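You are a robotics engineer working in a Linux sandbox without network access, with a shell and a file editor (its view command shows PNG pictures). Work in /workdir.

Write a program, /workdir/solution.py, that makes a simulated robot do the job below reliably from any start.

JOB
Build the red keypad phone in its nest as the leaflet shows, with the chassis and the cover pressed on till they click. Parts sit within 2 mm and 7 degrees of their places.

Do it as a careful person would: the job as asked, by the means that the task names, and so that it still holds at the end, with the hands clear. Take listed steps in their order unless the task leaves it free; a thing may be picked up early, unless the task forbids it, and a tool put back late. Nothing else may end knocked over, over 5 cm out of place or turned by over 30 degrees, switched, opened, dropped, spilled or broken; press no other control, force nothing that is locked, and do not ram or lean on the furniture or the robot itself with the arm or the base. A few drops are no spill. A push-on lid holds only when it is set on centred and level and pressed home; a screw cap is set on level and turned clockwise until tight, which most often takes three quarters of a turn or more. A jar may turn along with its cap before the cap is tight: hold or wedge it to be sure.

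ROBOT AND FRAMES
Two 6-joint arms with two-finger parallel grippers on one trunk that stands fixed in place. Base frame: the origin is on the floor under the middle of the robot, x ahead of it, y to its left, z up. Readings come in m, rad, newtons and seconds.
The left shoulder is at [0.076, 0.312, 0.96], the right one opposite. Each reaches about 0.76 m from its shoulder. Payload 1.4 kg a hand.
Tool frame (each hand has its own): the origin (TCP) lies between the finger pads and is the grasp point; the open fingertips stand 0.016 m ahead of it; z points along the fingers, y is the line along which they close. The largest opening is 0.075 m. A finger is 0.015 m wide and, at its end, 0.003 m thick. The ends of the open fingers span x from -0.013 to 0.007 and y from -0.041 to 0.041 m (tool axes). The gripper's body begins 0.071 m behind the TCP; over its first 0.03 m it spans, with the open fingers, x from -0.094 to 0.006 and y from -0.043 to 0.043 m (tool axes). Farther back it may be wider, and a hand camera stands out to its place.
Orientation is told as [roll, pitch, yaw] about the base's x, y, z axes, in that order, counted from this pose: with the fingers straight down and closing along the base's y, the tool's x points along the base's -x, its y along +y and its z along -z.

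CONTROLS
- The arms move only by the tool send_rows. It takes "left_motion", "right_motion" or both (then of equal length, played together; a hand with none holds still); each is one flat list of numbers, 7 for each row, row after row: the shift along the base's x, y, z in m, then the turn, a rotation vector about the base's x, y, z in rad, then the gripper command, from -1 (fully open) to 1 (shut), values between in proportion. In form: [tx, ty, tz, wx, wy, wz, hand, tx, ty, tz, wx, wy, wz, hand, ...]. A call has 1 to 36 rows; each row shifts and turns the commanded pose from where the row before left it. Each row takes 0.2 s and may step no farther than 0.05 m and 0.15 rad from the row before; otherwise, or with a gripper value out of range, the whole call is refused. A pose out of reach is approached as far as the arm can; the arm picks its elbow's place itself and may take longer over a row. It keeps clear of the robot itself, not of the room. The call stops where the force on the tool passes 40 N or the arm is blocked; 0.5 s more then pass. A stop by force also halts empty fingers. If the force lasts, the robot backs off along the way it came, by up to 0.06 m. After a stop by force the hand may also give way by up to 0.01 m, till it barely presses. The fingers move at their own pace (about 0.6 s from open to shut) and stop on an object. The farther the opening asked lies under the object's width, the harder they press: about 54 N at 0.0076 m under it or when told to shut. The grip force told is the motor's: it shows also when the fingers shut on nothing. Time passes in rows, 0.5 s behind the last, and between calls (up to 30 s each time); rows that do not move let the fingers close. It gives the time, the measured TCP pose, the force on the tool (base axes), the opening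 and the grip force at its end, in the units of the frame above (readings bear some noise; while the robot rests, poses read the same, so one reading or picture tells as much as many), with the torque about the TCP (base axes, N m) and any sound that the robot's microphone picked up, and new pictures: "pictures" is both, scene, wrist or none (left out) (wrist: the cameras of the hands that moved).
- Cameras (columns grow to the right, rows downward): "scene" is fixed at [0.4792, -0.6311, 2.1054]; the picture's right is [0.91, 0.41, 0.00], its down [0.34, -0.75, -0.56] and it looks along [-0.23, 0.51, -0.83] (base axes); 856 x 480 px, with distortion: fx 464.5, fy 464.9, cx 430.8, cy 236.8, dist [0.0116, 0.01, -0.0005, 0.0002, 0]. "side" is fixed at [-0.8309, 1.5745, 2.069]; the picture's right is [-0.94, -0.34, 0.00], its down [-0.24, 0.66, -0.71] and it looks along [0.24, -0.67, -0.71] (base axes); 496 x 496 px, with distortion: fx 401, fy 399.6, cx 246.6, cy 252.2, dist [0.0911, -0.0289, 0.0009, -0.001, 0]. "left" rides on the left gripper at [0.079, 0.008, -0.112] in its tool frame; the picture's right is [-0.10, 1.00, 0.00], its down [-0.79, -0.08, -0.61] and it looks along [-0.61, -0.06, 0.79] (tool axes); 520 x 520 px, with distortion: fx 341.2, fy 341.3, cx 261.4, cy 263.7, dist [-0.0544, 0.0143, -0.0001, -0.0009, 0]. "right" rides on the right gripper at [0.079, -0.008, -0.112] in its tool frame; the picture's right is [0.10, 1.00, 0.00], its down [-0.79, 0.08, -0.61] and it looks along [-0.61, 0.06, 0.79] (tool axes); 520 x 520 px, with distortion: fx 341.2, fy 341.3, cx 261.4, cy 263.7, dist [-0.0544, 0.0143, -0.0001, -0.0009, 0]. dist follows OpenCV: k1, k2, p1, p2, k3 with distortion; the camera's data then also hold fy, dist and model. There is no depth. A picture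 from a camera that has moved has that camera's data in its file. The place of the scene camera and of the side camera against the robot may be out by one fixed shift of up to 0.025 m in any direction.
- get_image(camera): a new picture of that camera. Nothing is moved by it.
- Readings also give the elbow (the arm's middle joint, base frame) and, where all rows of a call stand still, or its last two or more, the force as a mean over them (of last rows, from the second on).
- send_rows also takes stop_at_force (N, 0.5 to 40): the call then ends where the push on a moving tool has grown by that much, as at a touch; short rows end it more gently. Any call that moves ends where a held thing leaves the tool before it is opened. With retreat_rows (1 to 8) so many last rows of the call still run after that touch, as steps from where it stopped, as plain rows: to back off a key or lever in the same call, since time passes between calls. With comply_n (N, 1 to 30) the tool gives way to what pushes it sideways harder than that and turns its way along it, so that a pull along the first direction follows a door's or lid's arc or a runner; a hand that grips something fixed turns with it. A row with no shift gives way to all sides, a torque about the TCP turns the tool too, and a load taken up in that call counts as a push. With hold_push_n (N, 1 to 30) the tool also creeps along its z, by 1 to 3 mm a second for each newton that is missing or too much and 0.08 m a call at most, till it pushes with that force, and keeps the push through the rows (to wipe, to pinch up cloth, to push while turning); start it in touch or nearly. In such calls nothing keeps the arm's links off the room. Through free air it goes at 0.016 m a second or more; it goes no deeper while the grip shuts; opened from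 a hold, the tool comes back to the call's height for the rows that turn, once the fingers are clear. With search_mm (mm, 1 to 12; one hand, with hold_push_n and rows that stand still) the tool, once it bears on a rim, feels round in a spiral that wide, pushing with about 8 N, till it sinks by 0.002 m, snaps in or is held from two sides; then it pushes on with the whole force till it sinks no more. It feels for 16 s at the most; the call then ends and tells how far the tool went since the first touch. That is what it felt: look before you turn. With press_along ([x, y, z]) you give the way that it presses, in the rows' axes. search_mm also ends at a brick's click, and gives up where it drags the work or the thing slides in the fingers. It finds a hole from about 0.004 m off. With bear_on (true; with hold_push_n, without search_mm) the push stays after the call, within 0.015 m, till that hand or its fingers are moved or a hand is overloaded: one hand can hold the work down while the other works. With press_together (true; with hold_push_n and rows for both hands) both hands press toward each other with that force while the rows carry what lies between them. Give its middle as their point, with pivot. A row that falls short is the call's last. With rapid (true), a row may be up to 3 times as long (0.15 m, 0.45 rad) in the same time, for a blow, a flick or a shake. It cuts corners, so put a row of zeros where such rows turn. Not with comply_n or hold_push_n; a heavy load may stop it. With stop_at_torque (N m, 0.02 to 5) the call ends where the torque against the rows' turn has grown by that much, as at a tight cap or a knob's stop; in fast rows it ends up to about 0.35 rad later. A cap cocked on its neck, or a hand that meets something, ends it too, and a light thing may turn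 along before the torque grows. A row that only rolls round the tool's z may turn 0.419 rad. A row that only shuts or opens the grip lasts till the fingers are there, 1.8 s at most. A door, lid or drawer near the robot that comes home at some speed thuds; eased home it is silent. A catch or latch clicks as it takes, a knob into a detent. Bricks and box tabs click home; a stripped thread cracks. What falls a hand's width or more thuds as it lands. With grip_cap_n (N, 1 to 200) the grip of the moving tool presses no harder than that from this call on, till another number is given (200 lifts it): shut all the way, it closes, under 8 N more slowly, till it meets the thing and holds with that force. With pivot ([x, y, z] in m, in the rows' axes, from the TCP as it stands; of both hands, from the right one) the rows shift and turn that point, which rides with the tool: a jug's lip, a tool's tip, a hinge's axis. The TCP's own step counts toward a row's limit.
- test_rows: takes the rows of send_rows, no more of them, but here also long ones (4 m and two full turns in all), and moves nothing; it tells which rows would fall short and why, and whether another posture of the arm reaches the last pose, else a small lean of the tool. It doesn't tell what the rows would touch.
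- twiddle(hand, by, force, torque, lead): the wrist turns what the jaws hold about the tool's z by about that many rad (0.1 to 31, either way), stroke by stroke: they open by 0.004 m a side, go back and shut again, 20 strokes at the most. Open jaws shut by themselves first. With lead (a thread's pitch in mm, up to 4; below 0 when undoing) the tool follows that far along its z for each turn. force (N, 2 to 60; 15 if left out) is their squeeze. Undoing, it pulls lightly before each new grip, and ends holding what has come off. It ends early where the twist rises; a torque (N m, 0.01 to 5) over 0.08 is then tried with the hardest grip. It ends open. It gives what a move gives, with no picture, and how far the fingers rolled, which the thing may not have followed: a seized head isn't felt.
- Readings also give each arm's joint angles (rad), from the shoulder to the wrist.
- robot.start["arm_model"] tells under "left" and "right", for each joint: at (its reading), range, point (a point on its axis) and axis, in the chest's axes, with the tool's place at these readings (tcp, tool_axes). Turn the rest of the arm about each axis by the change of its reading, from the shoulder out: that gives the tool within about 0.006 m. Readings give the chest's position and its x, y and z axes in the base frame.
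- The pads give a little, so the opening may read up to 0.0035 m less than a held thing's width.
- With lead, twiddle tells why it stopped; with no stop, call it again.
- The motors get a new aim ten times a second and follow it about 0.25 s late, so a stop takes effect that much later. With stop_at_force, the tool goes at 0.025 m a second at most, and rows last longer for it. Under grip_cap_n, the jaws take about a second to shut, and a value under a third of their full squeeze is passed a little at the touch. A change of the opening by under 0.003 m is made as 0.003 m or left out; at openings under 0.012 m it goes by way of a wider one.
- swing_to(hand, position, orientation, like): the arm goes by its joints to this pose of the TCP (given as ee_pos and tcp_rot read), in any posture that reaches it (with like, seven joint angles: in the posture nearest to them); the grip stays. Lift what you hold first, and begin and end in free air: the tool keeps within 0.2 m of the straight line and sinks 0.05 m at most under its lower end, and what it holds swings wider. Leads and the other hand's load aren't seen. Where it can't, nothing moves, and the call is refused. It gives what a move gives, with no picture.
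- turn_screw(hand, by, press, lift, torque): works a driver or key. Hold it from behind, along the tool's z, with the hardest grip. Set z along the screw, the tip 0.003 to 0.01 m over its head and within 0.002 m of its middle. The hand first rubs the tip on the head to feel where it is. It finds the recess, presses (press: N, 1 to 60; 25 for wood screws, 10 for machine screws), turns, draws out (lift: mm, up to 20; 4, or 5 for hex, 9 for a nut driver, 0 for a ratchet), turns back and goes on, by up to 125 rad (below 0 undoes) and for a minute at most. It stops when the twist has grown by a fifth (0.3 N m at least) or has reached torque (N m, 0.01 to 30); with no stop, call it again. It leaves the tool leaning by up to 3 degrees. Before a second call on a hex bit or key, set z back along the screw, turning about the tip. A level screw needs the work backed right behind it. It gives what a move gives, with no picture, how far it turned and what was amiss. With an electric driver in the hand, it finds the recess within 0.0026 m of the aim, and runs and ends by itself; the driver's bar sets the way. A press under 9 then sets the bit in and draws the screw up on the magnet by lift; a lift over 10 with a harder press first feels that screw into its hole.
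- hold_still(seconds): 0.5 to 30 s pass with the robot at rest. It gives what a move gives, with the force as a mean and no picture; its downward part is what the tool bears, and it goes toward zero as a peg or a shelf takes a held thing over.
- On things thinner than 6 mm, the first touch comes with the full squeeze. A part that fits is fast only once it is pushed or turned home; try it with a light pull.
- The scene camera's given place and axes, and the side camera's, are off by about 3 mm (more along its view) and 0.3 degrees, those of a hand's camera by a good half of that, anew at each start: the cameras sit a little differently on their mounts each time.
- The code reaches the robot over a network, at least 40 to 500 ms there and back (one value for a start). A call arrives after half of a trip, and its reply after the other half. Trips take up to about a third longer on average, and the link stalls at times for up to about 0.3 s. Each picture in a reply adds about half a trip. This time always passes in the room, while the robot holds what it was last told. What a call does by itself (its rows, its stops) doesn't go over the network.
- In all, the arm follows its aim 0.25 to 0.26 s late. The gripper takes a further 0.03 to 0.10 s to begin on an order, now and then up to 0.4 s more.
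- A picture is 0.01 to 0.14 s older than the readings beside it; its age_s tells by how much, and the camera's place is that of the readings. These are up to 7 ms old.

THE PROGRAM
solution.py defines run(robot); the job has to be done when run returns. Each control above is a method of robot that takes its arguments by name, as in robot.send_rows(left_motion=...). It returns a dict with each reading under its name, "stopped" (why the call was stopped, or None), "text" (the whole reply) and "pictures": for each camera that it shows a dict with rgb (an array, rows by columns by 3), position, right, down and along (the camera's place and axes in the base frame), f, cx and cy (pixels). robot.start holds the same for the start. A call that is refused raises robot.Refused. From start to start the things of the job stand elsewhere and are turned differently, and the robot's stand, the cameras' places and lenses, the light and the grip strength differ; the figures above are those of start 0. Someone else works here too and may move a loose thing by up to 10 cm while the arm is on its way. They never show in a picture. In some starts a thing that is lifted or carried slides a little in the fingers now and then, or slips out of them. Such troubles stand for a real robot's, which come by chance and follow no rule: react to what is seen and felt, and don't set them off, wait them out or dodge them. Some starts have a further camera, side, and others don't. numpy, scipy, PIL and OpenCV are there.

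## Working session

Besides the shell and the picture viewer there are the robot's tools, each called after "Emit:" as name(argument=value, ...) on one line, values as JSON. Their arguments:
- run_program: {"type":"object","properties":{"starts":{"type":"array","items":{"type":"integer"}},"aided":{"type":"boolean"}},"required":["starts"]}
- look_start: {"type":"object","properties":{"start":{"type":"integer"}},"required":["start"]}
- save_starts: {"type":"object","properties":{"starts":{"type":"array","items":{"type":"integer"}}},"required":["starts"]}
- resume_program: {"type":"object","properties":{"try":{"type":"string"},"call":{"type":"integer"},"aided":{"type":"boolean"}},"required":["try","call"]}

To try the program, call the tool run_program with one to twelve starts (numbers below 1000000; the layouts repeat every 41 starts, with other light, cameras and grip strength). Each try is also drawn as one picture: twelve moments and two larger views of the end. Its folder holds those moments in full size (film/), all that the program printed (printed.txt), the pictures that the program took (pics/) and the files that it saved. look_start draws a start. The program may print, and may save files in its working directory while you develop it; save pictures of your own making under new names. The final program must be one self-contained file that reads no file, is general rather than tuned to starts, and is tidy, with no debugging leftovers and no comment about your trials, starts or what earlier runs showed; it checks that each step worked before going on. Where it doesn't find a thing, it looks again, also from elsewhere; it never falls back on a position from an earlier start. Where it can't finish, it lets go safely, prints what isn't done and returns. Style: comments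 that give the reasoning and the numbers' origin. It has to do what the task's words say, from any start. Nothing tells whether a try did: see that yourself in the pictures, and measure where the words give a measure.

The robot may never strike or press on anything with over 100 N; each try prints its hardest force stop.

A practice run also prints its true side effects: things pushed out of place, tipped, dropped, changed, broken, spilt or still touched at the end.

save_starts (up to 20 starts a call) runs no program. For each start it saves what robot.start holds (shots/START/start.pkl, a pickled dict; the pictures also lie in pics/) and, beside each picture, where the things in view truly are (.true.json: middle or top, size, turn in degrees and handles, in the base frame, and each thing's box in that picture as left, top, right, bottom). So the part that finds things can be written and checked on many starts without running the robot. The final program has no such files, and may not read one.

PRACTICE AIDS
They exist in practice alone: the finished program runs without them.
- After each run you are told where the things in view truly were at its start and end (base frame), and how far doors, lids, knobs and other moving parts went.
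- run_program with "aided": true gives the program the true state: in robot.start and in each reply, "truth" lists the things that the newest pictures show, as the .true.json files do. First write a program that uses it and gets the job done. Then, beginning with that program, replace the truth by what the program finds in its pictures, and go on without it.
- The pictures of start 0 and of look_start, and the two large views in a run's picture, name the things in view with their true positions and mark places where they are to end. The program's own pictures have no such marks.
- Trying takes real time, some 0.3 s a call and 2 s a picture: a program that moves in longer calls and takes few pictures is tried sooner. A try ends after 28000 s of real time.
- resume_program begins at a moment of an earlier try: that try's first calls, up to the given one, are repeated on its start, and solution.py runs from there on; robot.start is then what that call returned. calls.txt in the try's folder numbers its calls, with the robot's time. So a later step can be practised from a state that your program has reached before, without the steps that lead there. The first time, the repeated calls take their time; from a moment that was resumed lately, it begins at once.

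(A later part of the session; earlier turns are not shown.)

```bash
cd /workdir && cat src/50_world.py src/90_run.py
```

```text
# --------------------------------------------------------------- the bench

BENCH_AREA = (0.14, 0.76, -0.52, 0.52)
# Where a hand's camera looks from when it searches: x, y (for the left hand), z and lean.
LOOKOUTS = [(0.24, 0.22, 1.0, -5), (0.36, 0.2, 1.0, 0), (0.46, 0.24, 0.92, 0), (0.52, 0.33, 0.92, 14),
            (0.48, 0.15, 0.91, 15), (0.24, 0.05, 0.97, -5), (0.26, 0.38, 0.97, -5), (0.36, 0.05, 0.93, 6)]
PARKED = (0.27, 0.4, 0.95)
ON_RISER = (0.2, 0.2, 0.05, 0.1, 0.1, 0.3)
LYING = (0, 0, 1.5, 2, 2, 0)            # on the bench, on a mat, or aslant on its edge
FALLEN = (3, 3, 1, 5, 5, 8)
# Where a lost part is sought from: metres ahead and aside of its last place, and the hand's turn.
SEARCH = [(0, 0, 0), (0.07, 0, 0), (-0.07, 0, 0), (0, 0.08, 50), (0, -0.08, -50), (0, 0, 80), (0, 0, -80)]


def is_large(part):
    return part.shape.size.max() > 0.1


class World:
    """What is known of the things on the bench, and the looking that keeps it true."""

    def __init__(self, robot):
        self.arms = {side: Arm(robot, side) for side in ('left', 'right')}
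        self.things = {name: Thing(name, shape, flat_pose(0, 0, BENCH_Z)) for name, shape in SHAPES.items()}
        for mat, kit in KITS.items():
            for name, spot in kit.items():
                self[name].put(flat_pose(*np.array([*spot, RISER_TOP[mat]]) * MM), ON_RISER, self[mat])
        self.known, self.fixes = [], {}

    def __getitem__(self, name):
        return self.things[name]

    def group(self, host):
        """The host and all that it carries."""
        return sorted((thing for thing in self.things.values() if host in thing.chain()), key=lambda thing: thing is not host)

    def besides(self, part):
        return [thing for thing in self.known if thing is not part]

    def park(self, arm):
        x, y, z = PARKED
        arm.travel(pose(tool_axes(0), [x, y * np.sign(arm.pivots[0, 1]), z]), pictures='none')

    def lookout(self, arm, number):
        x, y, z, lean = LOOKOUTS[number]
        arm.travel(pose(tool_axes(0, lean * DEG), [x, y * np.sign(arm.pivots[0, 1]), z]), FULL_OPENING)
        return arm.view()

    def survey(self):
        """Find the mats, the nest, the chassis and the cover."""
        views = []
        for side, arm in self.arms.items():
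            self.make_way(arm)
            mine = [self.lookout(arm, number) for number in range(3)]
            settle_camera(mine)
            arm.cast = colour_cast(mine)
            for view in mine:
                view.cast = arm.cast
            self.find(self[side + ' mat'], [(arm, view) for view in mine[:2]], [arm], first=True)
            self.square_up(arm, self[side + ' mat'], mine)
            views += [(arm, view) for view in mine]
        for name in ('nest', 'chassis', 'battery cover'):
            self.find(self[name], views, list(self.arms.values())[::-1])

    def square_up(self, arm, mat, views):
        """One picture can't tell a turned mat from a turned hand; the hand's way over the mat can."""
        seen = []
        for view in views:
            if self.fix(arm, mat, view, 0.7):
                seen.append((arm.hand.place, view.read))
        if len(seen) > 1:
            true, read = (np.array([complex(*frame[:2, 3]) for frame in frames]) for frames in zip(*seen))
            angle = np.angle(np.vdot(true - true.mean(), read - read.mean()))
            shift = read.mean() - true.mean() * np.exp(1j * angle)
            change = flat_pose(shift.real, shift.imag, 0, angle)
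            mat.put(change @ mat.place, SURE)
            arm.hand.place = change @ seen[-1][0]
            arm.learn_error(seen[-1][1])
        arm.note(arm.reply)

    def make_way(self, arm):
        """Park the other arm if it is on this side of its shoulder."""
        for other in self.arms.values():
            if other is not arm and (other.read[1, 3] * np.sign(other.pivots[0, 1]) < 0.33 or other.read[2, 3] < 0.9):
                self.park(other)

    def find(self, thing, views, arms, first=False):
        """Search the views for the thing, and then new ones from the other lookouts."""
        if self.spot(thing, views, BENCH_AREA, first):
            return
        for number in list(range(3, len(LOOKOUTS))) + [2, 1, 0]:
            for arm in arms:
                self.make_way(arm)
                if self.spot(thing, [(arm, self.lookout(arm, number))], BENCH_AREA, first):
                    return
        raise Trouble(f'the {thing.name} is not to be seen')

    def spot(self, thing, views, area, first=False):
        """Put a loose thing where the views show it best; False if none shows it well."""
        group = self.group(thing)
        others = [other for other in self.known if other not in group]
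        cell = np.clip(np.hypot(*thing.shape.size[:2]) / 45, 1 * MM, 5 * MM)
        trials = []
        for arm, view in views:
            arm.hand.put(arm.true_of(view.read), SURE)
            thing.put(flat_pose(0, 0, BENCH_Z), SURE)
            found = sightings(view, group, others, area, cell)
            trials += [(score, place, arm, view) for score, place in found]
        best = None
        for _, place, arm, view in sorted(trials, key=lambda trial: -trial[0])[:2 if first else 6]:
            for half_turn in (0,) if first else (0, np.pi):
                # Before its first fix a hand's tilt is some degrees out; only then is it fitted too.
                arm.hand.put(arm.true_of(view.read), (5, 5, 5, 4, 4, 2) if first else (0, 0, 2, 0.3, 0.3, 0))
                lying = (1.5, 1.5, 1.5) if thing.name not in (*KITS, 'nest') else (0, 0, 0)
                thing.put(place @ flat_pose(0, 0, lying[0] * MM, half_turn), (40, 40, *lying, 15))
                edges = fit(view, group + others, [arm.hand, thing], (12, 9, 6, 4, 3, 2), group)
                share, count = edges.agreement() if edges else (0, 0)
                merit = share ** 2 * np.sqrt(count)
                note('spot', thing.name, arm.side, thing.place[:3, 3], yaw_of(thing.place) / DEG, share, count)
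                if share > 0.6 and count > 30 and (best is None or merit > best[0]):
                    best = merit, thing.place, arm, view, arm.hand.place
        if best is not None:
            _, place, arm, view, arm.hand.place = best
            thing.put(place, SURE if thing.name in (*KITS, 'nest') else LYING)
            self.known = others + group
            if first:
                arm.learn_error(view.read)
        for arm, _ in views:
            arm.note(arm.reply)
        return best is not None

    def refind(self, arm, part):
        """Search round its last place for a part that has slipped or been moved, and then all over."""
        last = part.frame
        self.known = self.besides(part)
        heading = arm.heading(last)
        # From this height the smallest part is some 15 px long and the view covers 9 cm to each side.
        height = 0.09 + 0.8 * part.shape.size.max()
        for ahead, aside, swing in SEARCH:
            middle = apply(flat_pose(*last[:2, 3], BENCH_Z, heading), [ahead, aside, 0])
            frames = [pose(axes, middle - axes[:, 2] * height)
                      for axes in (tool_axes(heading + swing * DEG, lean * DEG) for lean in (0, 15, -15, 30, 45))]
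            frame = next((frame for frame in frames if arm.room(frame, 0.3) > 0.05 and arm.clears_body(frame)), None)
            if frame is not None:
                arm.travel(frame, FULL_OPENING)
                if self.make_out(arm, part, last, middle, 0.12):
                    return
        for number in range(len(LOOKOUTS)):
            for arm in self.arms.values():
                self.make_way(arm)
                self.lookout(arm, number)
                if self.make_out(arm, part, last, arm.hand.place[:3, 3], 0.2):
                    return
        raise Trouble(f'the {part.name} is not to be seen')

    def set_apart(self, part, frame):
        """A large part on the bench is a root of its own: it shows enough edges to fix a hand by."""
        part.put(frame, LYING)
        self.fixes = {key: fix for key, fix in self.fixes.items() if part.name not in key}

    def nearest_root(self, point):
        def distance(root):
            beyond = np.abs(apply(inverse(root.frame), point)[:2]) - root.shape.size[:2] / 2
            return np.linalg.norm(np.maximum(beyond, 0))

        root = min((self[name] for name in ('nest', *KITS)), key=distance)
        return root, distance(root)

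    def make_out(self, arm, part, last, middle, span):
        """Seek the part in the newest picture, lying on whatever is there; False if it doesn't show."""
        view, others = arm.view(), self.known
        self.fix(arm, self.nearest_root(middle)[0], view, 0.6)
        eye, top = arm.camera.frame[:3, 3], [0, 0, part.shape.high[0, 2]]
        part.put(flat_pose(0, 0, BENCH_Z + 0.007), SURE)
        area = np.repeat(middle[:2], 2) + [-span, span, -span, span]
        cell = np.clip(np.hypot(*part.shape.size[:2]) / 45, 1 * MM, 5 * MM)
        best = None
        for _, seen in sightings(view, [part], others, area, cell, 4):
            ray = apply(seen, top) - eye
            for quarter in range(4):
                place = seen @ flat_pose(0, 0, 0, quarter * np.pi / 2)
                for _ in range(3):
                    # The part is where the ray to its top meets the height that it would lie at.
                    place = rested(others, part, place)
                    place[:3, 3] += eye + ray * (apply(place, top)[2] - eye[2]) / ray[2] - apply(place, top)
                for reaches in ((8, 6, 4, 3), (3.01, 2)):
                    part.put(place, FALLEN)
                    edges = fit(view, others + [part], [part], reaches, [part])
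                    place = rested(others, part, part.place)
                share = edges.agreement()[0] if edges else 0
                alike = resemblance(view, others + [part], part)
                # A part that looks the same both ways round has most likely kept its turn.
                merit = share * alike * (1 + 0.06 * np.cos(yaw_of(part.place) - yaw_of(last)))
                note('make out', part.name, part.place[:3, 3] / MM, yaw_of(part.place) / DEG, share, alike)
                if share > 0.45 and alike > 0.35 and (best is None or merit > best[0]):
                    best = merit, part.place
        if best is not None:
            root, distance = self.nearest_root(best[1][:3, 3])
            if is_large(part) and (distance > 0 or root.name in KITS):
                self.set_apart(part, best[1])
            else:
                part.lay(best[1], FALLEN, root)
            self.known = others + [part]
        record(self, arm, part, view, None)
        return best is not None

    def attend(self, arm, root):
        """Take up the hand's error as it was last seen at this root."""
        if (arm.side, root.name) in self.fixes:
            arm.error = self.fixes[arm.side, root.name][1]
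            arm.note(arm.reply)

    def look(self, arm, root, part=None):
        """Fix the hand, what it holds and what the root carries by the newest picture."""
        last = self.fixes.get((arm.side, root.name))
        moved = step_between(last[0], arm.read) if last else np.ones(6)
        view, far = arm.view(), min(1, np.linalg.norm(moved[:3]) / 0.4 + np.linalg.norm(moved[3:]) / 6)
        edges = self.fix(arm, root, view, far, part)
        # Close over a part there may be too little else in view; then the part itself has to do.
        if edges is None and part is not None and part.host is root:
            edges = self.fix(arm, root, view, far)
        if edges is None:
            self.fixes.pop((arm.side, root.name), None)
            raise Lost(root)
        arm.learn_error(arm.read)
        self.fixes[arm.side, root.name] = arm.read, arm.error
        return edges

    def fix(self, arm, root, view, far, part=None):
        """Fit a view; far (0 to 1) tells how far the hand has come since its error was last seen."""
        hand, lens = arm.hand, arm.camera.place
        ground = [thing for thing in self.known if root in thing.chain()]
        tracked = ground + [thing for thing in self.known if hand in thing.chain()]
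        # A part that has been touched may lie elsewhere, so the hand isn't fixed by it.
        if part is not root and part in ground and part.doubt[0] > 0.5 * MM:
            ground.remove(part)
        start = arm.true_of(view.read)

        def attempts():
            """Ever wider searches (far, turn of the camera), as long as the best fit is a poor one."""
            yield far, np.zeros(3)
            for wide, enough in [(far, 0.6 if far < 0.1 else 0.8)] + [(1, 0.55)] * int(far < 0.7):
                if share < enough:
                    hand.place = start
                    yield from ((wide, swing) for swing in camera_turns(view, self.known, (4 + 4 * wide) * DEG, ground, 2))

        merit, share, place, doubt = 30, 0, None, None
        for wide, swing in attempts():
            hand.put(start, np.repeat([1.5 + 9 * wide, 0.25 + wide], 3))
            hand.place = start @ lens @ pose(turn(swing), np.zeros(3)) @ inverse(lens)
            edges = fit(view, self.known, [hand], (9, 6, 4, 3), ground)
            agreed, count = edges.agreement() if edges else (0, 0)
            # A freer hand fits a little better in any case, so it has to fit clearly better.
            if count / (1.25 if wide > far else 1) > merit:
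                merit, share, place, doubt = count / (1.25 if wide > far else 1), agreed, hand.place, hand.doubt
        if share < 0.4:
            hand.place = start
            record(self, arm, root, view, None)
            return None
        hand.place, hand.doubt = place, doubt
        if part is not None and part.host is hand:
            # What slides in the fingers slides downward, by up to the 6 mm that they cover of it.
            part.place = pose(part.place[:3, :3], part.expected[:3, 3])
            slide_to_fit([view], self.known, part, 6 * MM)
        elif part is not None and part is not root:
            slide_to_fit([view], self.known, part)
        edges = fit(view, self.known, [hand] + [thing for thing in tracked if thing.doubt.any()], (3.01, 2.5, 2), tracked)
        record(self, arm, root, view, edges)
        return edges


def run(robot):
    job, to_do = Job(robot), list(STEPS)
    try:
        job.world.survey()
        while to_do:
            job.assemble(to_do[0])
            del to_do[0]
        print('The phone is built; the chassis and the cover have clicked home.')
    except (Trouble, robot.Refused) as reason:
        print(f'Not finished, as {reason}. Not fitted: {", ".join(step.part for step in to_do)}.')
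    if job.doubtful:
        print(f'Not seen to lie flat: {", ".join(sorted(job.doubtful))}.')
    with suppress(robot.Refused):
        job.withdraw()
```

```bash
cd /workdir && cat src/40_arm.py; cat dev/hooks.py dev/run1.py
```

```text
# -------------------------------------------------------------------- arms

DOWN = np.diag([-1.0, 1.0, -1.0])       # the tool's axes at roll = pitch = yaw = 0
JOINTS = [0, 1, 3, 4, 5, 6]             # the third of the seven readings is no joint
FULL_OPENING = 0.075
FINGER_END = 16.3                       # mm ahead of the TCP, where the fingertips touch
TRAVEL_Z = BENCH_Z + 0.065              # the TCP's height between places: the tips pass 20 mm over the phone
# How far a joint's command runs ahead before the joint follows (friction, and play in the base joint).
SLACK = np.array([6.0, 9.0, 5.5, 5.0, 4.5, 4.0]) * 1e-3
STEADY_BEND = 0.7                       # with its elbow straighter than this (rad) the hand wanders by some mm
MOST_LAG = 0.008                        # a command this far beyond an obstacle presses with about 4 N


class Trouble(Exception):
    """A step didn't work."""


class Lost(Trouble):
    """A thing is not where it was, or has left the fingers."""

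    def __init__(self, thing):
        super().__init__(f'the {thing.name} is not where it was')
        self.thing = thing


def tool_axes(yaw, lean=0.0):
    """Fingers down, closing along y at yaw 0, and leaning away from the camera about the closing axis."""
    return turn([0, 0, yaw]) @ turn([0, -lean, 0]) @ DOWN


def fingertip(axes):
    """From the TCP to where the shut fingers first touch a level top: their flat end, or its edge."""
    ends = np.array([[6, 0, FINGER_END], [-6.3, 0, FINGER_END]]) * MM @ axes.T
    return ends[ends[:, 2] < ends[:, 2].min() + 0.7 * MM].mean(0)


def raised(frame, height):
    return flat_pose(0, 0, height) @ frame


def line(start, end, pace, least=1):
    """Frames from start (left out) to end, at most pace metres and 0.12 rad apart."""
    shift, swing = end[:3, 3] - start[:3, 3], turn_of(end[:3, :3] @ start[:3, :3].T)
    count = max(least, int(np.ceil(max(np.linalg.norm(shift) / pace, np.linalg.norm(swing) / 0.12))))
    return [pose(turn(swing * share) @ start[:3, :3], start[:3, 3] + shift * share)
            for share in np.arange(1, count + 1) / count]


class Arm:
    """One arm: its kinematics, its readings, and where its hand truly is."""

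    def __init__(self, robot, side):
        self.robot, self.side = robot, side
        start, model = robot.start, robot.start['arm_model'][side]
        chest = pose(np.array(start['chest axes']).T, start['chest position'])
        self.zero, self.limits = np.array(model['at'])[JOINTS], np.array(model['range'])[JOINTS]
        self.pivots = apply(chest, np.array(model['point'])[JOINTS])
        axes = np.array(model['axis'])[JOINTS] @ chest[:3, :3].T
        self.axes = axes / np.linalg.norm(axes, axis=1, keepdims=True)
        self.tool = chest @ pose(nearest_turn(np.array(model['tool_axes']).T), model['tcp'])
        self.hand = Thing(side + ' hand', None, np.eye(4))
        self.error = np.zeros(6)
        self.note(start)
        picture = start['pictures'][side]
        lens = pose(nearest_turn(np.c_[picture['right'], picture['down'], picture['along']]), picture['position'])
        self.camera = Thing(side + ' camera', None, inverse(self.read) @ lens, SURE, self.hand)
        self.cast = np.zeros(3)
        self.aim, self.grip, self.strain, self.adrift = self.read, -1.0, np.zeros(6), False
        self.load, self.load_width, self.sounds = None, 0.0, set()

    def forward(self, joints):
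        """The tool's frame at these joint angles, and its motion per joint (shift over turn)."""
        frame, axes, pivots = np.eye(4), [], []
        for axis, pivot, rotation in zip(self.axes, self.pivots, turn(self.axes * (joints - self.zero)[:, None])):
            axes.append(frame[:3, :3] @ axis)
            pivots.append(apply(frame, pivot))
            frame = frame @ pose(rotation, pivot - rotation @ pivot)
        frame = frame @ self.tool
        return frame, np.c_[np.cross(axes, frame[:3, 3] - pivots), axes].T

    def heading(self, frame):
        """The way that the arm points, seen from above, when its hand is at this frame."""
        return np.arctan2(*(frame[:2, 3] - self.pivots[0, :2])[::-1])

    def solve(self, frame):
        """The joint angles for a tool frame, elbow up, or None if it is out of reach."""
        joints = np.array([0, 0.7, 1.4, 0.8, np.pi / 2, 0])
        joints[0] = self.heading(frame) * self.axes[0, 2]
        rest = self.forward(joints)
        joints[5] = wrapped(yaw_of(frame) - yaw_of(rest[0])) * np.sign(rest[1][5, 5])
        for _ in range(25):
            now, motion = self.forward(joints)
            miss = np.r_[frame[:3, 3] - now[:3, 3], turn_of(frame[:3, :3] @ now[:3, :3].T)]
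            if np.abs(miss).max() < 1e-5:
                return joints
            step = motion.T @ np.linalg.solve(motion @ motion.T + 1e-6 * np.eye(6), miss)
            joints = np.clip(joints + step * min(1, 0.5 / np.abs(step).max()), *self.limits.T)
        return None

    def room(self, frame, bend=STEADY_BEND):
        """How far (rad) the joints stay from their limits and the elbow from this bend, at a true pose."""
        joints = self.solve(self.read_of(frame))
        if joints is None:
            return -1.0
        return min((joints - self.limits[:, 0]).min(), (self.limits[:, 1] - joints).min(), (joints[2] - bend) / 2)

    # The hand's error against its reading is nearly constant in the upright plane of the arm.

    def plane(self, frame):
        return turn([0, 0, self.heading(frame)])

    def true_of(self, read, sign=1):
        plane, error = self.plane(read), sign * self.error
        return pose(turn(plane @ error[3:]) @ read[:3, :3], read[:3, 3] + plane @ error[:3])

    def read_of(self, true):
        return self.true_of(true, -1)

    def learn_error(self, read):
        plane, true = self.plane(read), self.hand.place
        self.error = np.r_[(true[:3, 3] - read[:3, 3]) @ plane, turn_of(true[:3, :3] @ read[:3, :3].T) @ plane]

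    def note(self, reply):
        self.reply, self.opening = reply, reply[self.side + '_opening']
        self.joints = np.array(reply[self.side + '_joint angles'])[JOINTS]
        self.read = pose(Rotation.from_euler('xyz', reply[self.side + '_tcp_rot']).as_matrix() @ DOWN,
                         reply[self.side + '_ee_pos'])
        self.hand.place = self.true_of(self.read)

    def rows(self, aims):
        """The rows that lead through these frames, and the frame that they end at."""
        rows, end = [], self.aim
        for aim in aims:
            # The robot takes rows to 0.1 mm, so the running sum is kept of the rounded ones.
            row = np.round(np.r_[aim[:3, 3] - end[:3, 3], turn_of(aim[:3, :3] @ end[:3, :3].T)], 4)
            end = pose(turn(row[3:]) @ end[:3, :3], end[:3, 3] + row[:3])
            rows += row.tolist() + [self.grip]
        return {self.side + '_motion': rows}, end

    def send(self, aims, opening=None, **options):
        """Command these frames, one a row, and return the last reply."""
        if opening is not None:
            self.grip = float(np.clip(1 - 2 * opening / FULL_OPENING, -1, 1))
        for first in range(0, len(aims), 36):
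            rows, end = self.rows(aims[first:first + 36])
            reply = self.robot.send_rows(**{**rows, 'pictures': 'wrist' if first + 36 >= len(aims) else 'none', **options})
            self.note(reply)
            self.sounds |= {sound for sound in ('snap', 'click', 'pop') if sound in reply['text'].partition('heard:')[2]}
            halted = bool(reply['stopped']) or 'out of reach' in reply['text']
            self.aim, self.strain, self.adrift = (self.read, np.zeros(6), True) if halted else (end, self.strain, self.adrift)
            # The pads give by up to 3.5 mm; fingers that come closer, or as close as told, are empty.
            empty = max(self.load_width - 4 * MM, (1 - self.grip) / 2 * FULL_OPENING + 0.5 * MM)
            if self.load and ('left the tool' in reply['text'] or self.opening < empty):
                part, self.load = self.load, None
                part.put(part.frame, SURE)
                raise Lost(part)
            if halted:
                # The arm was still moving then, so the picture and the readings don't agree.
                self.reply = {**reply, 'pictures': {}}
                break
        return reply

    def clears_body(self, *targets):
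        """Whether the robot lets the arm go to these true poses, and 8 mm nearer to its trunk."""
        aims, joints = [], self.joints
        for target in targets:
            inward = target[:3, 3] * [-1, -1, 0]
            end = self.solve(self.read_of(flat_pose(*0.008 * inward / np.linalg.norm(inward)) @ target))
            if end is None:
                return False
            aims += [self.forward(joints + (end - joints) * share)[0] for share in (1 / 3, 2 / 3, 1)]
            joints = end
        return 'body' not in self.robot.test_rows(**self.rows(aims)[0])['text']

    def view(self):
        if self.side not in self.reply['pictures']:
            self.fingers(None, 1)
        picture = self.reply['pictures'].get(self.side) or self.robot.get_image(camera=self.side)['pictures'][self.side]
        view = View(picture, self.camera, self.opening)
        view.cast, view.read = self.cast, self.read
        return view

    def route(self, target):
        """Frames up to the travel height, across by the joints, and down to the true pose target."""
        end = self.read_of(target)
        if np.linalg.norm(step_between(self.aim, end) * [1, 1, 0, 0.03, 0.03, 0.03]) < 0.02:
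            return line(self.aim, end, 0.02)
        level = TRAVEL_Z - self.error[2]
        up, over = (raised(frame, max(0, level - frame[2, 3])) for frame in (self.aim, end))
        first, last = self.solve(up), self.solve(over)
        if first is None:
            up, first = self.aim, self.joints
        if last is None:
            raise Trouble('it is out of reach')
        count = int(max(np.linalg.norm(over[:3, 3] - up[:3, 3]) / 0.036,
                        (np.abs(last - first) @ [1, 0, 0.3, 0.5, 0.5, 1]) / 0.125)) + 2
        frames = line(self.aim, up, 0.015) if up[2, 3] > self.aim[2, 3] else []
        for share in np.arange(1, count + 1) / count:
            frame = self.forward(first + (last - first) * share)[0]
            frame = raised(frame, max(0, level - frame[2, 3]))
            frames += line(frames[-1] if frames else self.aim, frame, 0.045)
        return frames + (line(over, end, 0.015, 2) if over[2, 3] > end[2, 3] else [])

    def travel(self, target, opening=None, **options):
        """Go to the true pose target through free air."""
        aims = self.route(target)
        before, after = (self.solve(frame) for frame in ([self.aim] + aims)[-2:])
        self.strain = np.zeros(6) if before is None or after is None else np.clip((after - before) / SLACK / 2, -1, 1)
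        adrift, self.adrift = self.adrift, False
        self.send(aims + aims[-1:], opening, **options)
        if adrift and not self.adrift:
            # After a halt the robot's aim is known to a centimetre only. In free air it leads the hand by the slack.
            self.aim = flat_pose(*self.forward(self.joints)[1][:3] @ (self.strain * SLACK)) @ self.read

    def adjust(self, target, opening=None, **options):
        """A small move of the hand to the true pose target.

        A joint that is to move against the way it is strained gets its slack added, so that
        all joints set off together and the hand goes straight.
        """
        lag = np.clip(self.aim[:3, 3] - self.read[:3, 3], -MOST_LAG, MOST_LAG)
        frames = pose(self.aim[:3, :3], self.read[:3, 3] + lag), self.read_of(target), self.read
        commanded, wanted, now = joints = [self.solve(frame) for frame in frames]
        if any(angles is None for angles in joints):
            return self.send(line(self.aim, self.read_of(target), 0.01, 2), opening, **options)
        way = wanted - now
        want = np.tanh(way / 0.002)
        taken_up = 0.7 * (want - self.strain) * np.abs(want)
        self.strain = self.strain + taken_up / 0.7
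        start = commanded + taken_up * SLACK
        count = 1 + int(np.linalg.norm(target[:3, 3] - self.hand.place[:3, 3]) / 0.004 + np.abs(way).max() / 0.08)
        aims = [self.forward(start + way * share)[0] for share in np.arange(1, count + 1) / count]
        # A picture is a little older than the readings, so the hand rests for a row before one.
        return self.send(aims + aims[-1:] * ('pictures' not in options), opening, **options)

    def fingertips(self, frame):
        """The corners of the fingers' ends, with the hand at this frame."""
        return apply(frame, [[x * 6 * MM, y * self.opening / 2, FINGER_END * MM] for x in (-1, 1) for y in (-1, 1)])

    def miss(self, target):
        """How far (mm) the hand is from a true pose: along and across its jaws, and in height."""
        off = self.hand.place[:3, 3] - target[:3, 3]
        across = target[:3, 1]
        return np.array([off @ np.cross(across, [0, 0, -1]), off @ across, off[2]]) / MM

    def creep(self, target, opening=None):
        """One small step toward the true pose target.

        Each new aim leaves the soft arm some 0.5 mm off at random. Correcting that in full would
        only add to it, so a step makes up for less than half of the miss, and for 1.5 mm at most.
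        """
        shift, swing = 0.4 * (target - self.hand.place)[:3, 3], 0.4 * turn_of(target[:3, :3] @ self.hand.place[:3, :3].T)
        shift[:2] /= max(1, np.linalg.norm(shift[:2]) / (1.5 * MM))
        lag = np.clip((self.aim - self.read)[:3, 3] + shift, -MOST_LAG, MOST_LAG)
        self.send([pose(turn(swing) @ self.aim[:3, :3], self.read[:3, 3] + lag)], opening, pictures='none')

    def reach(self, target, within, tries=12):
        """Move until the readings put the hand within so many mm of the target."""
        for number in range(tries):
            if np.linalg.norm(step_between(self.hand.place, target) / UNITS) > (5 if number else 2.5):
                self.adjust(target, pictures='none')
            else:
                self.creep(target)
            if (np.abs(self.miss(target)) < within).all():
                break

    def settle(self, target, opening, within, least):
        """The same in at least so many steps, with the fingers working by 3 mm at about this opening.

        Moving fingers shake the joints loose, and the hand then sinks or rises by up to 3 mm to
        where it is in balance. So that is done now, and not when they close on a part.
        """
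        for number in range(1, 30):
            self.creep(target, opening + 3.2 * MM * (self.opening < opening + 1.6 * MM))
            if number >= least and (np.abs(self.miss(target)) < within).all():
                break

    def lower(self, target, deep):
        """Feel the way down to the true pose target; under deep (mm) over it, a stop is taken for the bottom.

        What lands on a wall bears on it with some 2 N only, and the next steps slide it off.
        """
        lowest, stalled = np.inf, 0
        for _ in range(40):
            self.creep(raised(target, (self.miss(target)[2] - 3.5) * MM))
            height, bearing = self.miss(target)[2], (self.read - self.aim)[2, 3] > MOST_LAG - 2.5 * MM
            lowest, stalled = (height, 0) if height < lowest - 0.3 else (lowest, stalled + bearing)
            if height < 0.5 or stalled >= (2 if height < deep else 10):
                break

    def stir(self, target):
        """Bear down and circle about the true pose target, till what is held has sunk to it over a snug fit.

        Friction holds the hand still against the first 7 to 12 mm of command, so the circles
        widen till it truly goes round by 2 mm. They narrow again at the end, which frees the joints.
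        """
        def circle(radii, angles):
            middle = raised(self.read_of(target), self.miss(target)[2] * MM - MOST_LAG)
            self.send([flat_pose(radius * np.cos(angle), radius * np.sin(angle), 0) @ middle
                       for radius, angle in np.broadcast(radii, angles)], pictures='none')

        wide, angles = 5 * MM, np.arange(-5, 1) * np.pi / 6
        while self.miss(target)[2] > 0.4 and angles[-1] < 9 * np.pi:
            last, angles = self.read, angles + np.pi
            circle(wide, angles)
            went = np.linalg.norm((self.read - last)[:2, 3]) / 2
            note('  stir', wide / MM, went / MM, self.miss(target), np.array(self.reply[self.side + '_force']))
            wide = min(wide + np.clip(2 * MM - went, -MM, 1.5 * MM), 12 * MM)
        if angles[-1] > 0:
            circle(np.linspace(wide - 2 * MM, 0, 18), angles[-1] + np.arange(1, 19) * np.pi / 6)
            self.strain = np.zeros(6)

    def rise(self, height, **options):
        return self.adjust(raised(self.hand.place, height), **options)

    def relax(self):
        """Take the strain off the joints, so that none breaks loose later."""
        self.strain = np.zeros(6)
        self.send([self.read], pictures='none')

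    def fingers(self, opening, rows, **options):
        return self.send([self.aim] * rows, opening, **options)

# ---- dev hooks
import pickle, os, time, json, traceback
np.set_printoptions(precision=1, suppress=True, linewidth=220, floatmode='fixed')
DEV = dict(calls=0, looks=0, clock=0.0)
def note(*a):
    if a[0] in ('spot',) and not CONFIG.get('spots'): return
    with open('log.txt', 'a') as fh:
        print(f"[{DEV['calls']}|{DEV['looks']}|{DEV['clock']:.0f}]", *[f'{x:.2f}' if isinstance(x, (float, np.floating)) else (f'({x[0]:.2g} {x[1]})' if isinstance(x, tuple) and len(x) == 2 else x) for x in a], file=fh)
def truth(part):
    t = DEV.get('truth', {}).get(part.name)
    return '' if not t else f"T[{t['centre'][0]*1000:.0f} {t['centre'][1]*1000:.0f} {t['foot_top_z'][0]*1000-740:.0f} y{t['yaw']:.0f} t{t.get('tilt', 0)}]"
class Spy:
    def __init__(s, robot): s.r = robot; s.start = robot.start; s.Refused = robot.Refused
    def __getattr__(s, name):
        f = getattr(s.r, name)
        def call(**kw):
            s.n = vars(s).get('n', 0) + 1
            if s.n > CONFIG.get('most', 1200) or DEV['clock'] > CONFIG.get('clock', 9999): raise RuntimeError('call budget')
            o = f(**kw); DEV['calls'] += 1; DEV['clock'] = o.get('clock') or DEV['clock']
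            if o.get('truth') and o.get('pictures'): DEV['truth'] = {t['name']: t for t in o['truth']}
            extra = [l for l in o['text'].split('\n') if not l.startswith(('left_', 'right_', 'clock', 'chest', 'pictures', 'truth', 'taken')) and l.strip() != 'taken' and 'joints allow' not in l and 'stops so far' not in l and 'every row is in' not in l and 'would fall short' not in l and 'head pan' not in l]
            if extra: note('   reply:', ' / '.join(extra)[:300])
            with open('replies.pkl', 'ab') as fh: pickle.dump((DEV['calls'], name, kw, {k: v for k, v in o.items() if k != 'pictures'}), fh)
            return o
        return call
def state_of(world):
    name = lambda t: t.name if t else None
    things = list(world.things.values()) + [t for a in world.arms.values() for t in (a.hand, a.camera)]
    return dict(things={t.name: {**{k: v for k, v in vars(t).items() if k not in ('shape', 'host')}, 'host': name(t.host)} for t in things},
                known=[t.name for t in world.known], world={k: v for k, v in vars(world).items() if k not in ('arms', 'things', 'known')},
                arms={s: {k: (name(v) if k == 'load' else v) for k, v in vars(a).items() if k not in ('robot', 'hand', 'camera')} for s, a in world.arms.items()})
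def load_state(world, st):
    things = {t.name: t for t in list(world.things.values()) + [t for a in world.arms.values() for t in (a.hand, a.camera)]}
    for n, d in st['things'].items(): vars(things[n]).update({**d, 'host': things.get(d['host'])})
    world.known = [things[n] for n in st['known']]; vars(world).update(st['world'])
    for s, d in st['arms'].items(): vars(world.arms[s]).update({**d, 'load': things.get(d.get('load'))})
def record(world, arm, root, view, edges):
    DEV['looks'] += 1
    os.makedirs('looks', exist_ok=True)
    st = state_of(world)
    for a in st['arms'].values(): a['reply'] = {k: v for k, v in a['reply'].items() if k != 'pictures'}
    e = None if edges is None else dict(u=view.pixels(edges.in_camera()), r=edges.misses(), w=edges.weight, t=edges.trust, owner=[edges.things[i].name for i in edges.owner])
    pic = dict(rgb=cv2.imencode('.png', view.rgb)[1], f=view.focal[0], fy=view.focal[1], cx=view.centre[0], cy=view.centre[1], dist=view.dist)
    pickle.dump(dict(state=st, side=arm.side, root=root.name, pic=pic, opening=view.opening, read=view.read, edges=e, truth=DEV.get('truth'), calls=DEV['calls']), open(f"looks/{DEV['looks']:03d}.pkl", 'wb'))
    if edges is None or edges.agreement()[0] < 0.5: note('   weak look', root.name, edges and edges.agreement())
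def checkpoint(world, index):
    pickle.dump(dict(state=state_of(world), dev=DEV, index=index), open(f'check{index}.pkl', 'wb'))
    note('=== step', index, STEPS[index].part if index < len(STEPS) else 'end')
def begin(robot):
    spy = Spy(robot)
    if CONFIG.get('resume'):
        folder, index = CONFIG['resume']
        spy.start = pickle.load(open(f'/workdir/runs/{folder}/start.pkl', 'rb'))
        if CONFIG.get('look'):
            ck = pickle.load(open(f"/workdir/runs/{folder}/looks/{CONFIG['look']:03d}.pkl", 'rb')); DEV.update(calls=ck['calls'], looks=CONFIG['look'], truth=ck['truth'] or {})
        else:
            ck = pickle.load(open(f'/workdir/runs/{folder}/check{index}.pkl', 'rb')); DEV.update(ck['dev'])
        job = Job(spy); load_state(job.world, ck['state'])
    else:
        job, index = Job(spy), None
    pickle.dump(spy.start, open('start.pkl', 'wb'))
    return job, index
def run(robot):
    job, index = begin(robot)
    try:
        if index is None:
            job.world.survey(); index = 0
        for i in range(index, CONFIG.get('until', len(STEPS))):
            checkpoint(job.world, i)
            if i == 6 and CONFIG.get('redo') and int(robot.start['left_ee_pos'][0] * 1e4) % CONFIG['redo'] == 0:
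                note('FORCED REDO'); job.check_under(STEPS[6]); job.dismount(BOARD); job.assemble(BOARD)
            job.assemble(STEPS[i])
        checkpoint(job.world, i + 1)
        job.withdraw()
        print('done', DEV['calls'], DEV['looks'])
    except Exception: print(''.join(traceback.format_exc().splitlines(True)[-5:]))
```

```bash
cd /workdir && awk '/=== step 12 /,0' runs/054_start162/log.txt | grep -v -E '  at |weak look' | sed -E 's/slid \[[^]]*\]//' | cut -c1-170 | head -80; echo ------; awk '/=== step 12 /,0' runs/054_start197/log.txt | grep -v -E 'make out|  at |weak look' | sed -E 's/slid \[[^]]*\]//' | cut -c1-170 | head -120
```

```text
[785|168|1676] === step 12 test card
[787|168|1691] grip right 90 25 direct
[788|169|1696] pick  [-2.9 -4.9 26.2] (0.94 135) 0.97
[790|170|1699] pick  [0.7 0.4 3.0] (0.88 119) 0.78
[799|171|1712] pick  [ 0.6  0.9 -0.7] (0.75 104) 0.73
[800|172|1715] held  [ 0.5  1.0  3.0  0.1  0.2 -0.0] slant 0.04 (0.41 13) opening -1.30 0.00 T[626 -264 7 y83 t111]
[801|173|1717] pick  [ 2.9  0.3 -2.4] (0.39 46) 0.22
[801|173|1717] TROUBLE the test card is not where it was T[626 -262 3 y-100 t90]
[837|208|1885] make out test card [375.8 508.9 740.0] 133.59 0.41 0.50
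[837|208|1885] make out test card [375.6 501.5 740.0] -127.51 0.67 0.85
[837|208|1885] make out test card [371.9 504.6 740.0] -33.08 0.39 0.50
[837|208|1885] make out test card [369.1 506.0 740.0] 54.96 0.42 0.53
[837|208|1885] make out test card [377.7 562.0 740.0] 34.54 0.44 0.56
[837|208|1885] make out test card [377.3 569.4 740.1] 134.64 0.47 0.52
[837|208|1885] make out test card [376.8 563.1 740.0] -127.07 0.41 0.56
[837|208|1885] make out test card [373.1 561.1 740.0] -48.19 0.48 0.50
[837|208|1885] make out test card [381.7 509.0 740.0] -109.97 0.56 0.70
[837|208|1885] make out test card [387.1 510.4 740.1] -14.96 0.34 0.37
[837|208|1885] make out test card [383.6 508.3 740.0] 68.59 0.38 0.35
[837|208|1885] make out test card [376.5 505.7 739.9] 165.24 0.52 0.65
[837|208|1885] make out test card [384.5 569.6 740.0] -145.18 0.44 0.49
[837|208|1885] make out test card [387.5 565.8 740.0] -38.93 0.42 0.54
[837|208|1885] make out test card [385.6 568.2 740.0] 37.97 0.41 0.48
[837|208|1885] make out test card [379.7 567.5 740.0] 125.42 0.37 0.55
[837|209|1885] TROUBLE no grip takes the test card where it lies T[626 -262 3 y-100 t90]
[838|209|1893] TROUBLE no grip takes the test card where it lies T[626 -262 3 y-100 t90]
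[839|209|1896] TROUBLE no grip takes the test card where it lies T[626 -262 3 y-100 t90]
[840|209|1900] TROUBLE no grip takes the test card where it lies T[626 -262 3 y-100 t90]
[841|209|1904] TROUBLE no grip takes the test card where it lies T[626 -262 3 y-100 t90]
[842|209|1907]    reply: right hand out of reach, approached as far as the arm can: row 2 (row 2: joint 4 at its end (1 is at the shoulder); short by 0.011 m and 0.0 rad)
[842|209|1907] TROUBLE no grip takes the test card where it lies T[626 -262 3 y-100 t90]
[843|209|1910]    reply: right hand out of reach, approached as far as the arm can: row 1 (row 1: joint 4 at its end (1 is at the shoulder); short by 0.006 m and 0.0 rad)
[843|209|1910] TROUBLE no grip takes the test card where it lies T[626 -262 3 y-100 t90]
[844|209|1912]    reply: right hand out of reach, approached as far as the arm can: row 1 (row 1: joint 4 at its end (1 is at the shoulder); short by 0.006 m and 0.0 rad)
[844|209|1912] TROUBLE no grip takes the test card where it lies T[626 -262 3 y-100 t90]
[845|209|1915]    reply: right hand out of reach, approached as far as the arm can: row 1 (row 1: joint 4 at its end (1 is at the shoulder); short by 0.006 m and 0.0 rad)
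------
[821|189|1683] === step 12 test card
[823|189|1699] grip right 90 15 direct
[824|190|1703] pick  [-2.9 -3.3 30.3] (0.9 136) 0.96
[826|191|1707] pick  [1.4 1.4 6.0] (0.94 141) 0.94
[836|192|1719] pick  [ 0.7  0.9 -1.0] (0.94 140) 0.91
[837|192|1722]    reply: stopped in row 5 (right hand): the held thing left the tool; the commanded pose is now the measured one
[838|193|1723] held  [-0.6 -0.1 -0.5  0.3  0.4 -0.2] slant 0.05 (0 0) opening -3.00 0.00 T[571 -272 3 y-61 t60]
[839|194|1724] pick  [ 0.1 -3.1  2.2] (0.37 37) 0.38
[846|195|1734] pick  [-1.8 -1.1 -1.0] (0.5 68) 0.42
[847|196|1737] held  [-0.9 -1.7  1.2  0.0  0.2  1.2] slant 0.03 (0 0) opening -1.00 14.80 T[572 -271 4 y-98 t28]
[851|198|1752] hover [ 0.6 -0.4  9.3  8.8 -0.3  1.2] [ 2.1 -0.7 -0.1]  T[474 12 21 y-95 t36]
[876|199|1779] hover [-0.5 -0.3  2.9 -6.3 -0.1  0.3] [-1.4  0.5 -2.2]  T[474 13 21 y-95 t27]
[896|200|1803] hover [ 0.2 -0.9  9.3  6.1 -0.1 -0.1] [ 2.0 -0.2 -0.0]  T[473 12 22 y-96 t34]
[912|201|1821] hover [-0.6 -1.0  3.6 -6.8 -0.1  0.1] [-0.9  0.7 -1.0]  T[473 13 23 y-95 t28]
[935|202|1846] hover [ 1.1  0.2 10.2  7.3 -0.2  0.1] [ 1.3 -1.1  1.1]  T[475 11 23 y-96 t34]
[942|203|1856] hover [ 0.4  0.2  3.8 -7.2 -0.6  0.4] [-2.2 -0.3 -1.0]  T[475 12 23 y-95 t27]
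[946|205|1873] rest  [-1.0 -0.6  1.1 -0.5 -1.9  2.2] lift 1.34 [3.0 4.1 3.7 3.2 3.7] 0.30 T[475 12 22 y-93 t5]
[952|207|1900] ramp [ 0 -1] right [-0.4 -0.1 -0.3] T[475 12 22 y-93 t5]
[964|209|1924] rest  [ 0.1 -0.9  1.4 -3.2  2.6  0.0] lift 2.33 [2.9 3.8 3.6 2.2 4.0] 0.29 T[475 12 22 y-93 t5]
[969|211|1948] ramp [ 0 -1] right [ 0.2 -0.2  0.0] T[475 12 22 y-93 t5]
[983|213|1972] rest  [ 0.8 -4.1  0.4 -0.3  0.3 -3.1] lift 0.38 [3.2 2.7 3.0 2.9 3.1] 0.69 T[473 11 20 y-93 t18]
[987|215|1998] ramp [ 0 -1] right [-1.2 -0.1  0.4] T[473 11 20 y-93 t18]
[1003|217|2026] rest  [ 1.3 -4.2  0.7 -0.4 -0.5 -2.7] lift 0.77 [3.6 2.9 2.6 2.8 3.4] 0.66 T[473 11 20 y-93 t19]
[1014|219|2055] ramp [ 0 -1] right [-0.3  0.5 -0.0] T[473 11 20 y-93 t19]
[1029|221|2082] rest  [ 1.4 -4.2  0.9 -3.0 -0.4 -2.9] lift 1.52 [3.3 3.1 2.8 2.4 3.3] 0.65 T[473 11 20 y-93 t18]
[1037|223|2109] ramp [ 0 -1] right [ 0.1 -0.6  0.2] T[473 11 20 y-93 t18]
[1053|225|2137] rest  [ 1.8 -4.4  1.1 -3.2 -0.4 -3.4] lift 1.73 [2.9 3.1 2.3 2.6 3.1] 0.66 T[473 10 20 y-93 t19]
[1064|227|2166] ramp [ 0 -1] right [ 0.2 -0.7 -0.4] T[473 10 20 y-93 t19]
[1079|229|2193] rest  [ 1.9 -3.1  0.5  0.4  6.2 -1.1] lift 1.34 [2.6 2.9 3.1 2.5 3.0] 0.57 T[473 10 20 y-93 t20]
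[1079|229|2193] TROUBLE no grip takes the test card where it lies T[473 10 20 y-93 t20]
[1080|229|2206] TROUBLE no grip takes the test card where it lies T[473 10 20 y-93 t20]
[1081|229|2210] TROUBLE no grip takes the test card where it lies T[473 10 20 y-93 t20]
[1082|229|2214] TROUBLE no grip takes the test card where it lies T[473 10 20 y-93 t20]
[1083|229|2218] TROUBLE no grip takes the test card where it lies T[473 10 20 y-93 t20]
[1084|229|2221] TROUBLE no grip takes the test card where it lies T[473 10 20 y-93 t20]
[1085|229|2225]    reply: right hand out of reach, approached as far as the arm can: row 3 (row 3: joint 4 at its end (1 is at the shoulder); short by 0.007 m and 0.0 rad
[1085|229|2225] TROUBLE no grip takes the test card where it lies T[473 10 20 y-93 t20]
[1086|229|2228]    reply: right hand out of reach, approached as far as the arm can: row 2 (row 2: joint 4 at its end (1 is at the shoulder); short by 0.007 m and 0.0 rad
[1086|229|2228] TROUBLE no grip takes the test card where it lies T[473 10 20 y-93 t20]
[1087|229|2231]    reply: right hand out of reach, approached as far as the arm can: row 2 (row 2: joint 4 at its end (1 is at the shoulder); short by 0.008 m and 0.0 rad
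```

```bash
cd /workdir && cut -c1-190 runs/054_start171/log.txt | head -70; cat runs/054_start171/printed.txt | tail -20; ls runs/054_start171
```

```text
[7|6|28] === step 0 face shell
[9|6|62] grip left 0 0 direct
[10|7|66] pick  [ 4.2  4.0 26.1] (0.91 380) 0.93
[12|8|70] pick  [-0.5  0.6  5.9] (0.78 353) 0.93
[19|9|79] pick  [-0.3 -1.0 -0.3] (0.75 348) 0.93
[20|10|82] held  [-0.6 -0.1  0.8 -1.2 -0.0 -0.1] slant 0 (0.98 439) opening -0.80 18.50 T[280 222 10 y-78 t1]
[21|10|84]    reply: stopped in row 6 (left hand): the held thing left the tool; the commanded pose is now the measured one
[21|10|84] TROUBLE the face shell is not where it was T[304 202 3 y-79 t14]
[24|11|89] make out face shell [302.7 195.7 750.0] -77.40 0.95 0.96
[24|11|89] make out face shell [301.2 193.8 751.2] 16.39 0.16 0.53
[24|11|89] make out face shell [302.5 197.3 749.5] 101.59 0.29 0.96
[24|11|89] make out face shell [303.9 194.5 751.2] -165.07 0.19 0.55
[24|11|89] make out face shell [292.4 241.4 750.1] 102.59 0.59 0.93
[24|11|89] make out face shell [291.9 240.4 751.2] -164.33 0.05 0.47
[24|11|89] make out face shell [290.4 238.4 750.1] -75.90 0.19 0.88
[24|11|89] make out face shell [288.8 241.1 751.1] 14.68 0.18 0.43
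[24|11|89] make out face shell [262.1 213.1 750.0] -170.20 0.26 0.83
[24|11|89] make out face shell [264.2 217.0 750.0] -86.95 0.06 0.42
[24|11|89] make out face shell [262.5 210.0 749.5] 13.55 0.19 0.79
[24|11|89] make out face shell [266.6 216.5 750.0] 91.50 0.06 0.47
[24|12|89]    weak look face shell None
[25|12|97] TROUBLE no hand reaches the face shell T[304 202 3 y-79 t14]
[26|12|106] TROUBLE no hand reaches the face shell T[304 202 3 y-79 t14]
[27|12|119] TROUBLE no hand reaches the face shell T[304 202 3 y-79 t14]
[28|12|133] TROUBLE no hand reaches the face shell T[304 202 3 y-79 t14]
[29|12|145] TROUBLE no hand reaches the face shell T[304 202 3 y-79 t14]
[30|12|157] TROUBLE no hand reaches the face shell T[304 202 3 y-79 t14]
[31|12|169]    reply: left hand out of reach, approached as far as the arm can: row 1 (row 1: joint 4 at its end (1 is at the shoulder); short by 0.01 m and 0.0 rad)
[31|12|169] TROUBLE no hand reaches the face shell T[304 202 3 y-79 t14]
[32|12|180]    reply: left hand out of reach, approached as far as the arm can: row 1 (row 1: joint 4 at its end (1 is at the shoulder); short by 0.007 m and 0.0 rad)
[32|12|180] TROUBLE no hand reaches the face shell T[304 202 3 y-79 t14]
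[33|12|193]    reply: left hand out of reach, approached as far as the arm can: row 1 (row 1: joint 4 at its end (1 is at the shoulder); short by 0.006 m and 0.0 rad)
    self.arm, way, after = plan_swing(world, part)
                           ~~~~~~~~~~^^^^^^^^^^^^^
  File "solution.py", line 1514, in plan_swing
    raise Trouble(f'no hand reaches the {part.name}')
<run_path>.Trouble: no hand reaches the face shell

calls.txt
check0.pkl
film
film.png
log.txt
looks
pics
printed.txt
replies.pkl
solution.py
start.pkl
```

```bash
cd /workdir && python tools/looks.py 054_start162 170 171 172 173 -c 260 -s 1 && cp view/p.png view/a.png && python tools/looks.py 054_start197 192 193 194 195 196 197 198 199 -c 260 -s 1 && cp view/p.png view/b.png && python tools/looks.py 054_start171 10 11 -c 520 -s 1 && cp view/p.png view/c.png; cat tools/looks.py | head -40
```

```text
import lib; from lib import *
# usage: looks.py run n1 n2 ... [-c halfsize] [-s scale] [-r] raw
a=sys.argv[1:]; run=glob.glob(f'/workdir/runs/{a[0]}*')[0]; half=130; sc=2; raw='-r' in a; cols=3
if '-c' in a: i=a.index('-c'); half=int(a[i+1]); del a[i:i+2]
if '-s' in a: i=a.index('-s'); sc=int(a[i+1]); del a[i:i+2]
if '-n' in a: i=a.index('-n'); cols=int(a[i+1]); del a[i:i+2]
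ims=[]
for n in [x for x in a[1:] if x!='-r']:
    L=pickle.load(open(f'{run}/looks/{int(n):03d}.pkl','rb')); rgb=cv2.imdecode(L['pic']['rgb'],1)
    im=cv2.resize(rgb[...,::-1],None,fx=sc,fy=sc,interpolation=cv2.INTER_CUBIC).copy(); e=L['edges']
    if e and not raw:
        for p,b,w,t in zip(e['u'],e['r'],e['w'],e['t']):
            c=(0,255,0) if abs(b)<1 and w>.25*t else ((255,0,255) if w>.25*t else (255,255,0))
            cv2.circle(im,tuple((((p+.5)*sc-.5)*8).astype(int)),4+sc*2,c,-1,cv2.LINE_AA,3)
    if half<260:
        cx,cy=260,max(half,235); im=im[(cy-half)*sc:(cy+half)*sc,(cx-half)*sc:(cx+half)*sc]
    im=np.ascontiguousarray(im[::-1,::-1]); cv2.putText(im,n,(5,20),0,.7,(0,255,255),2); ims.append(im)
sheet('p.png',ims,min(cols,len(ims)))
```

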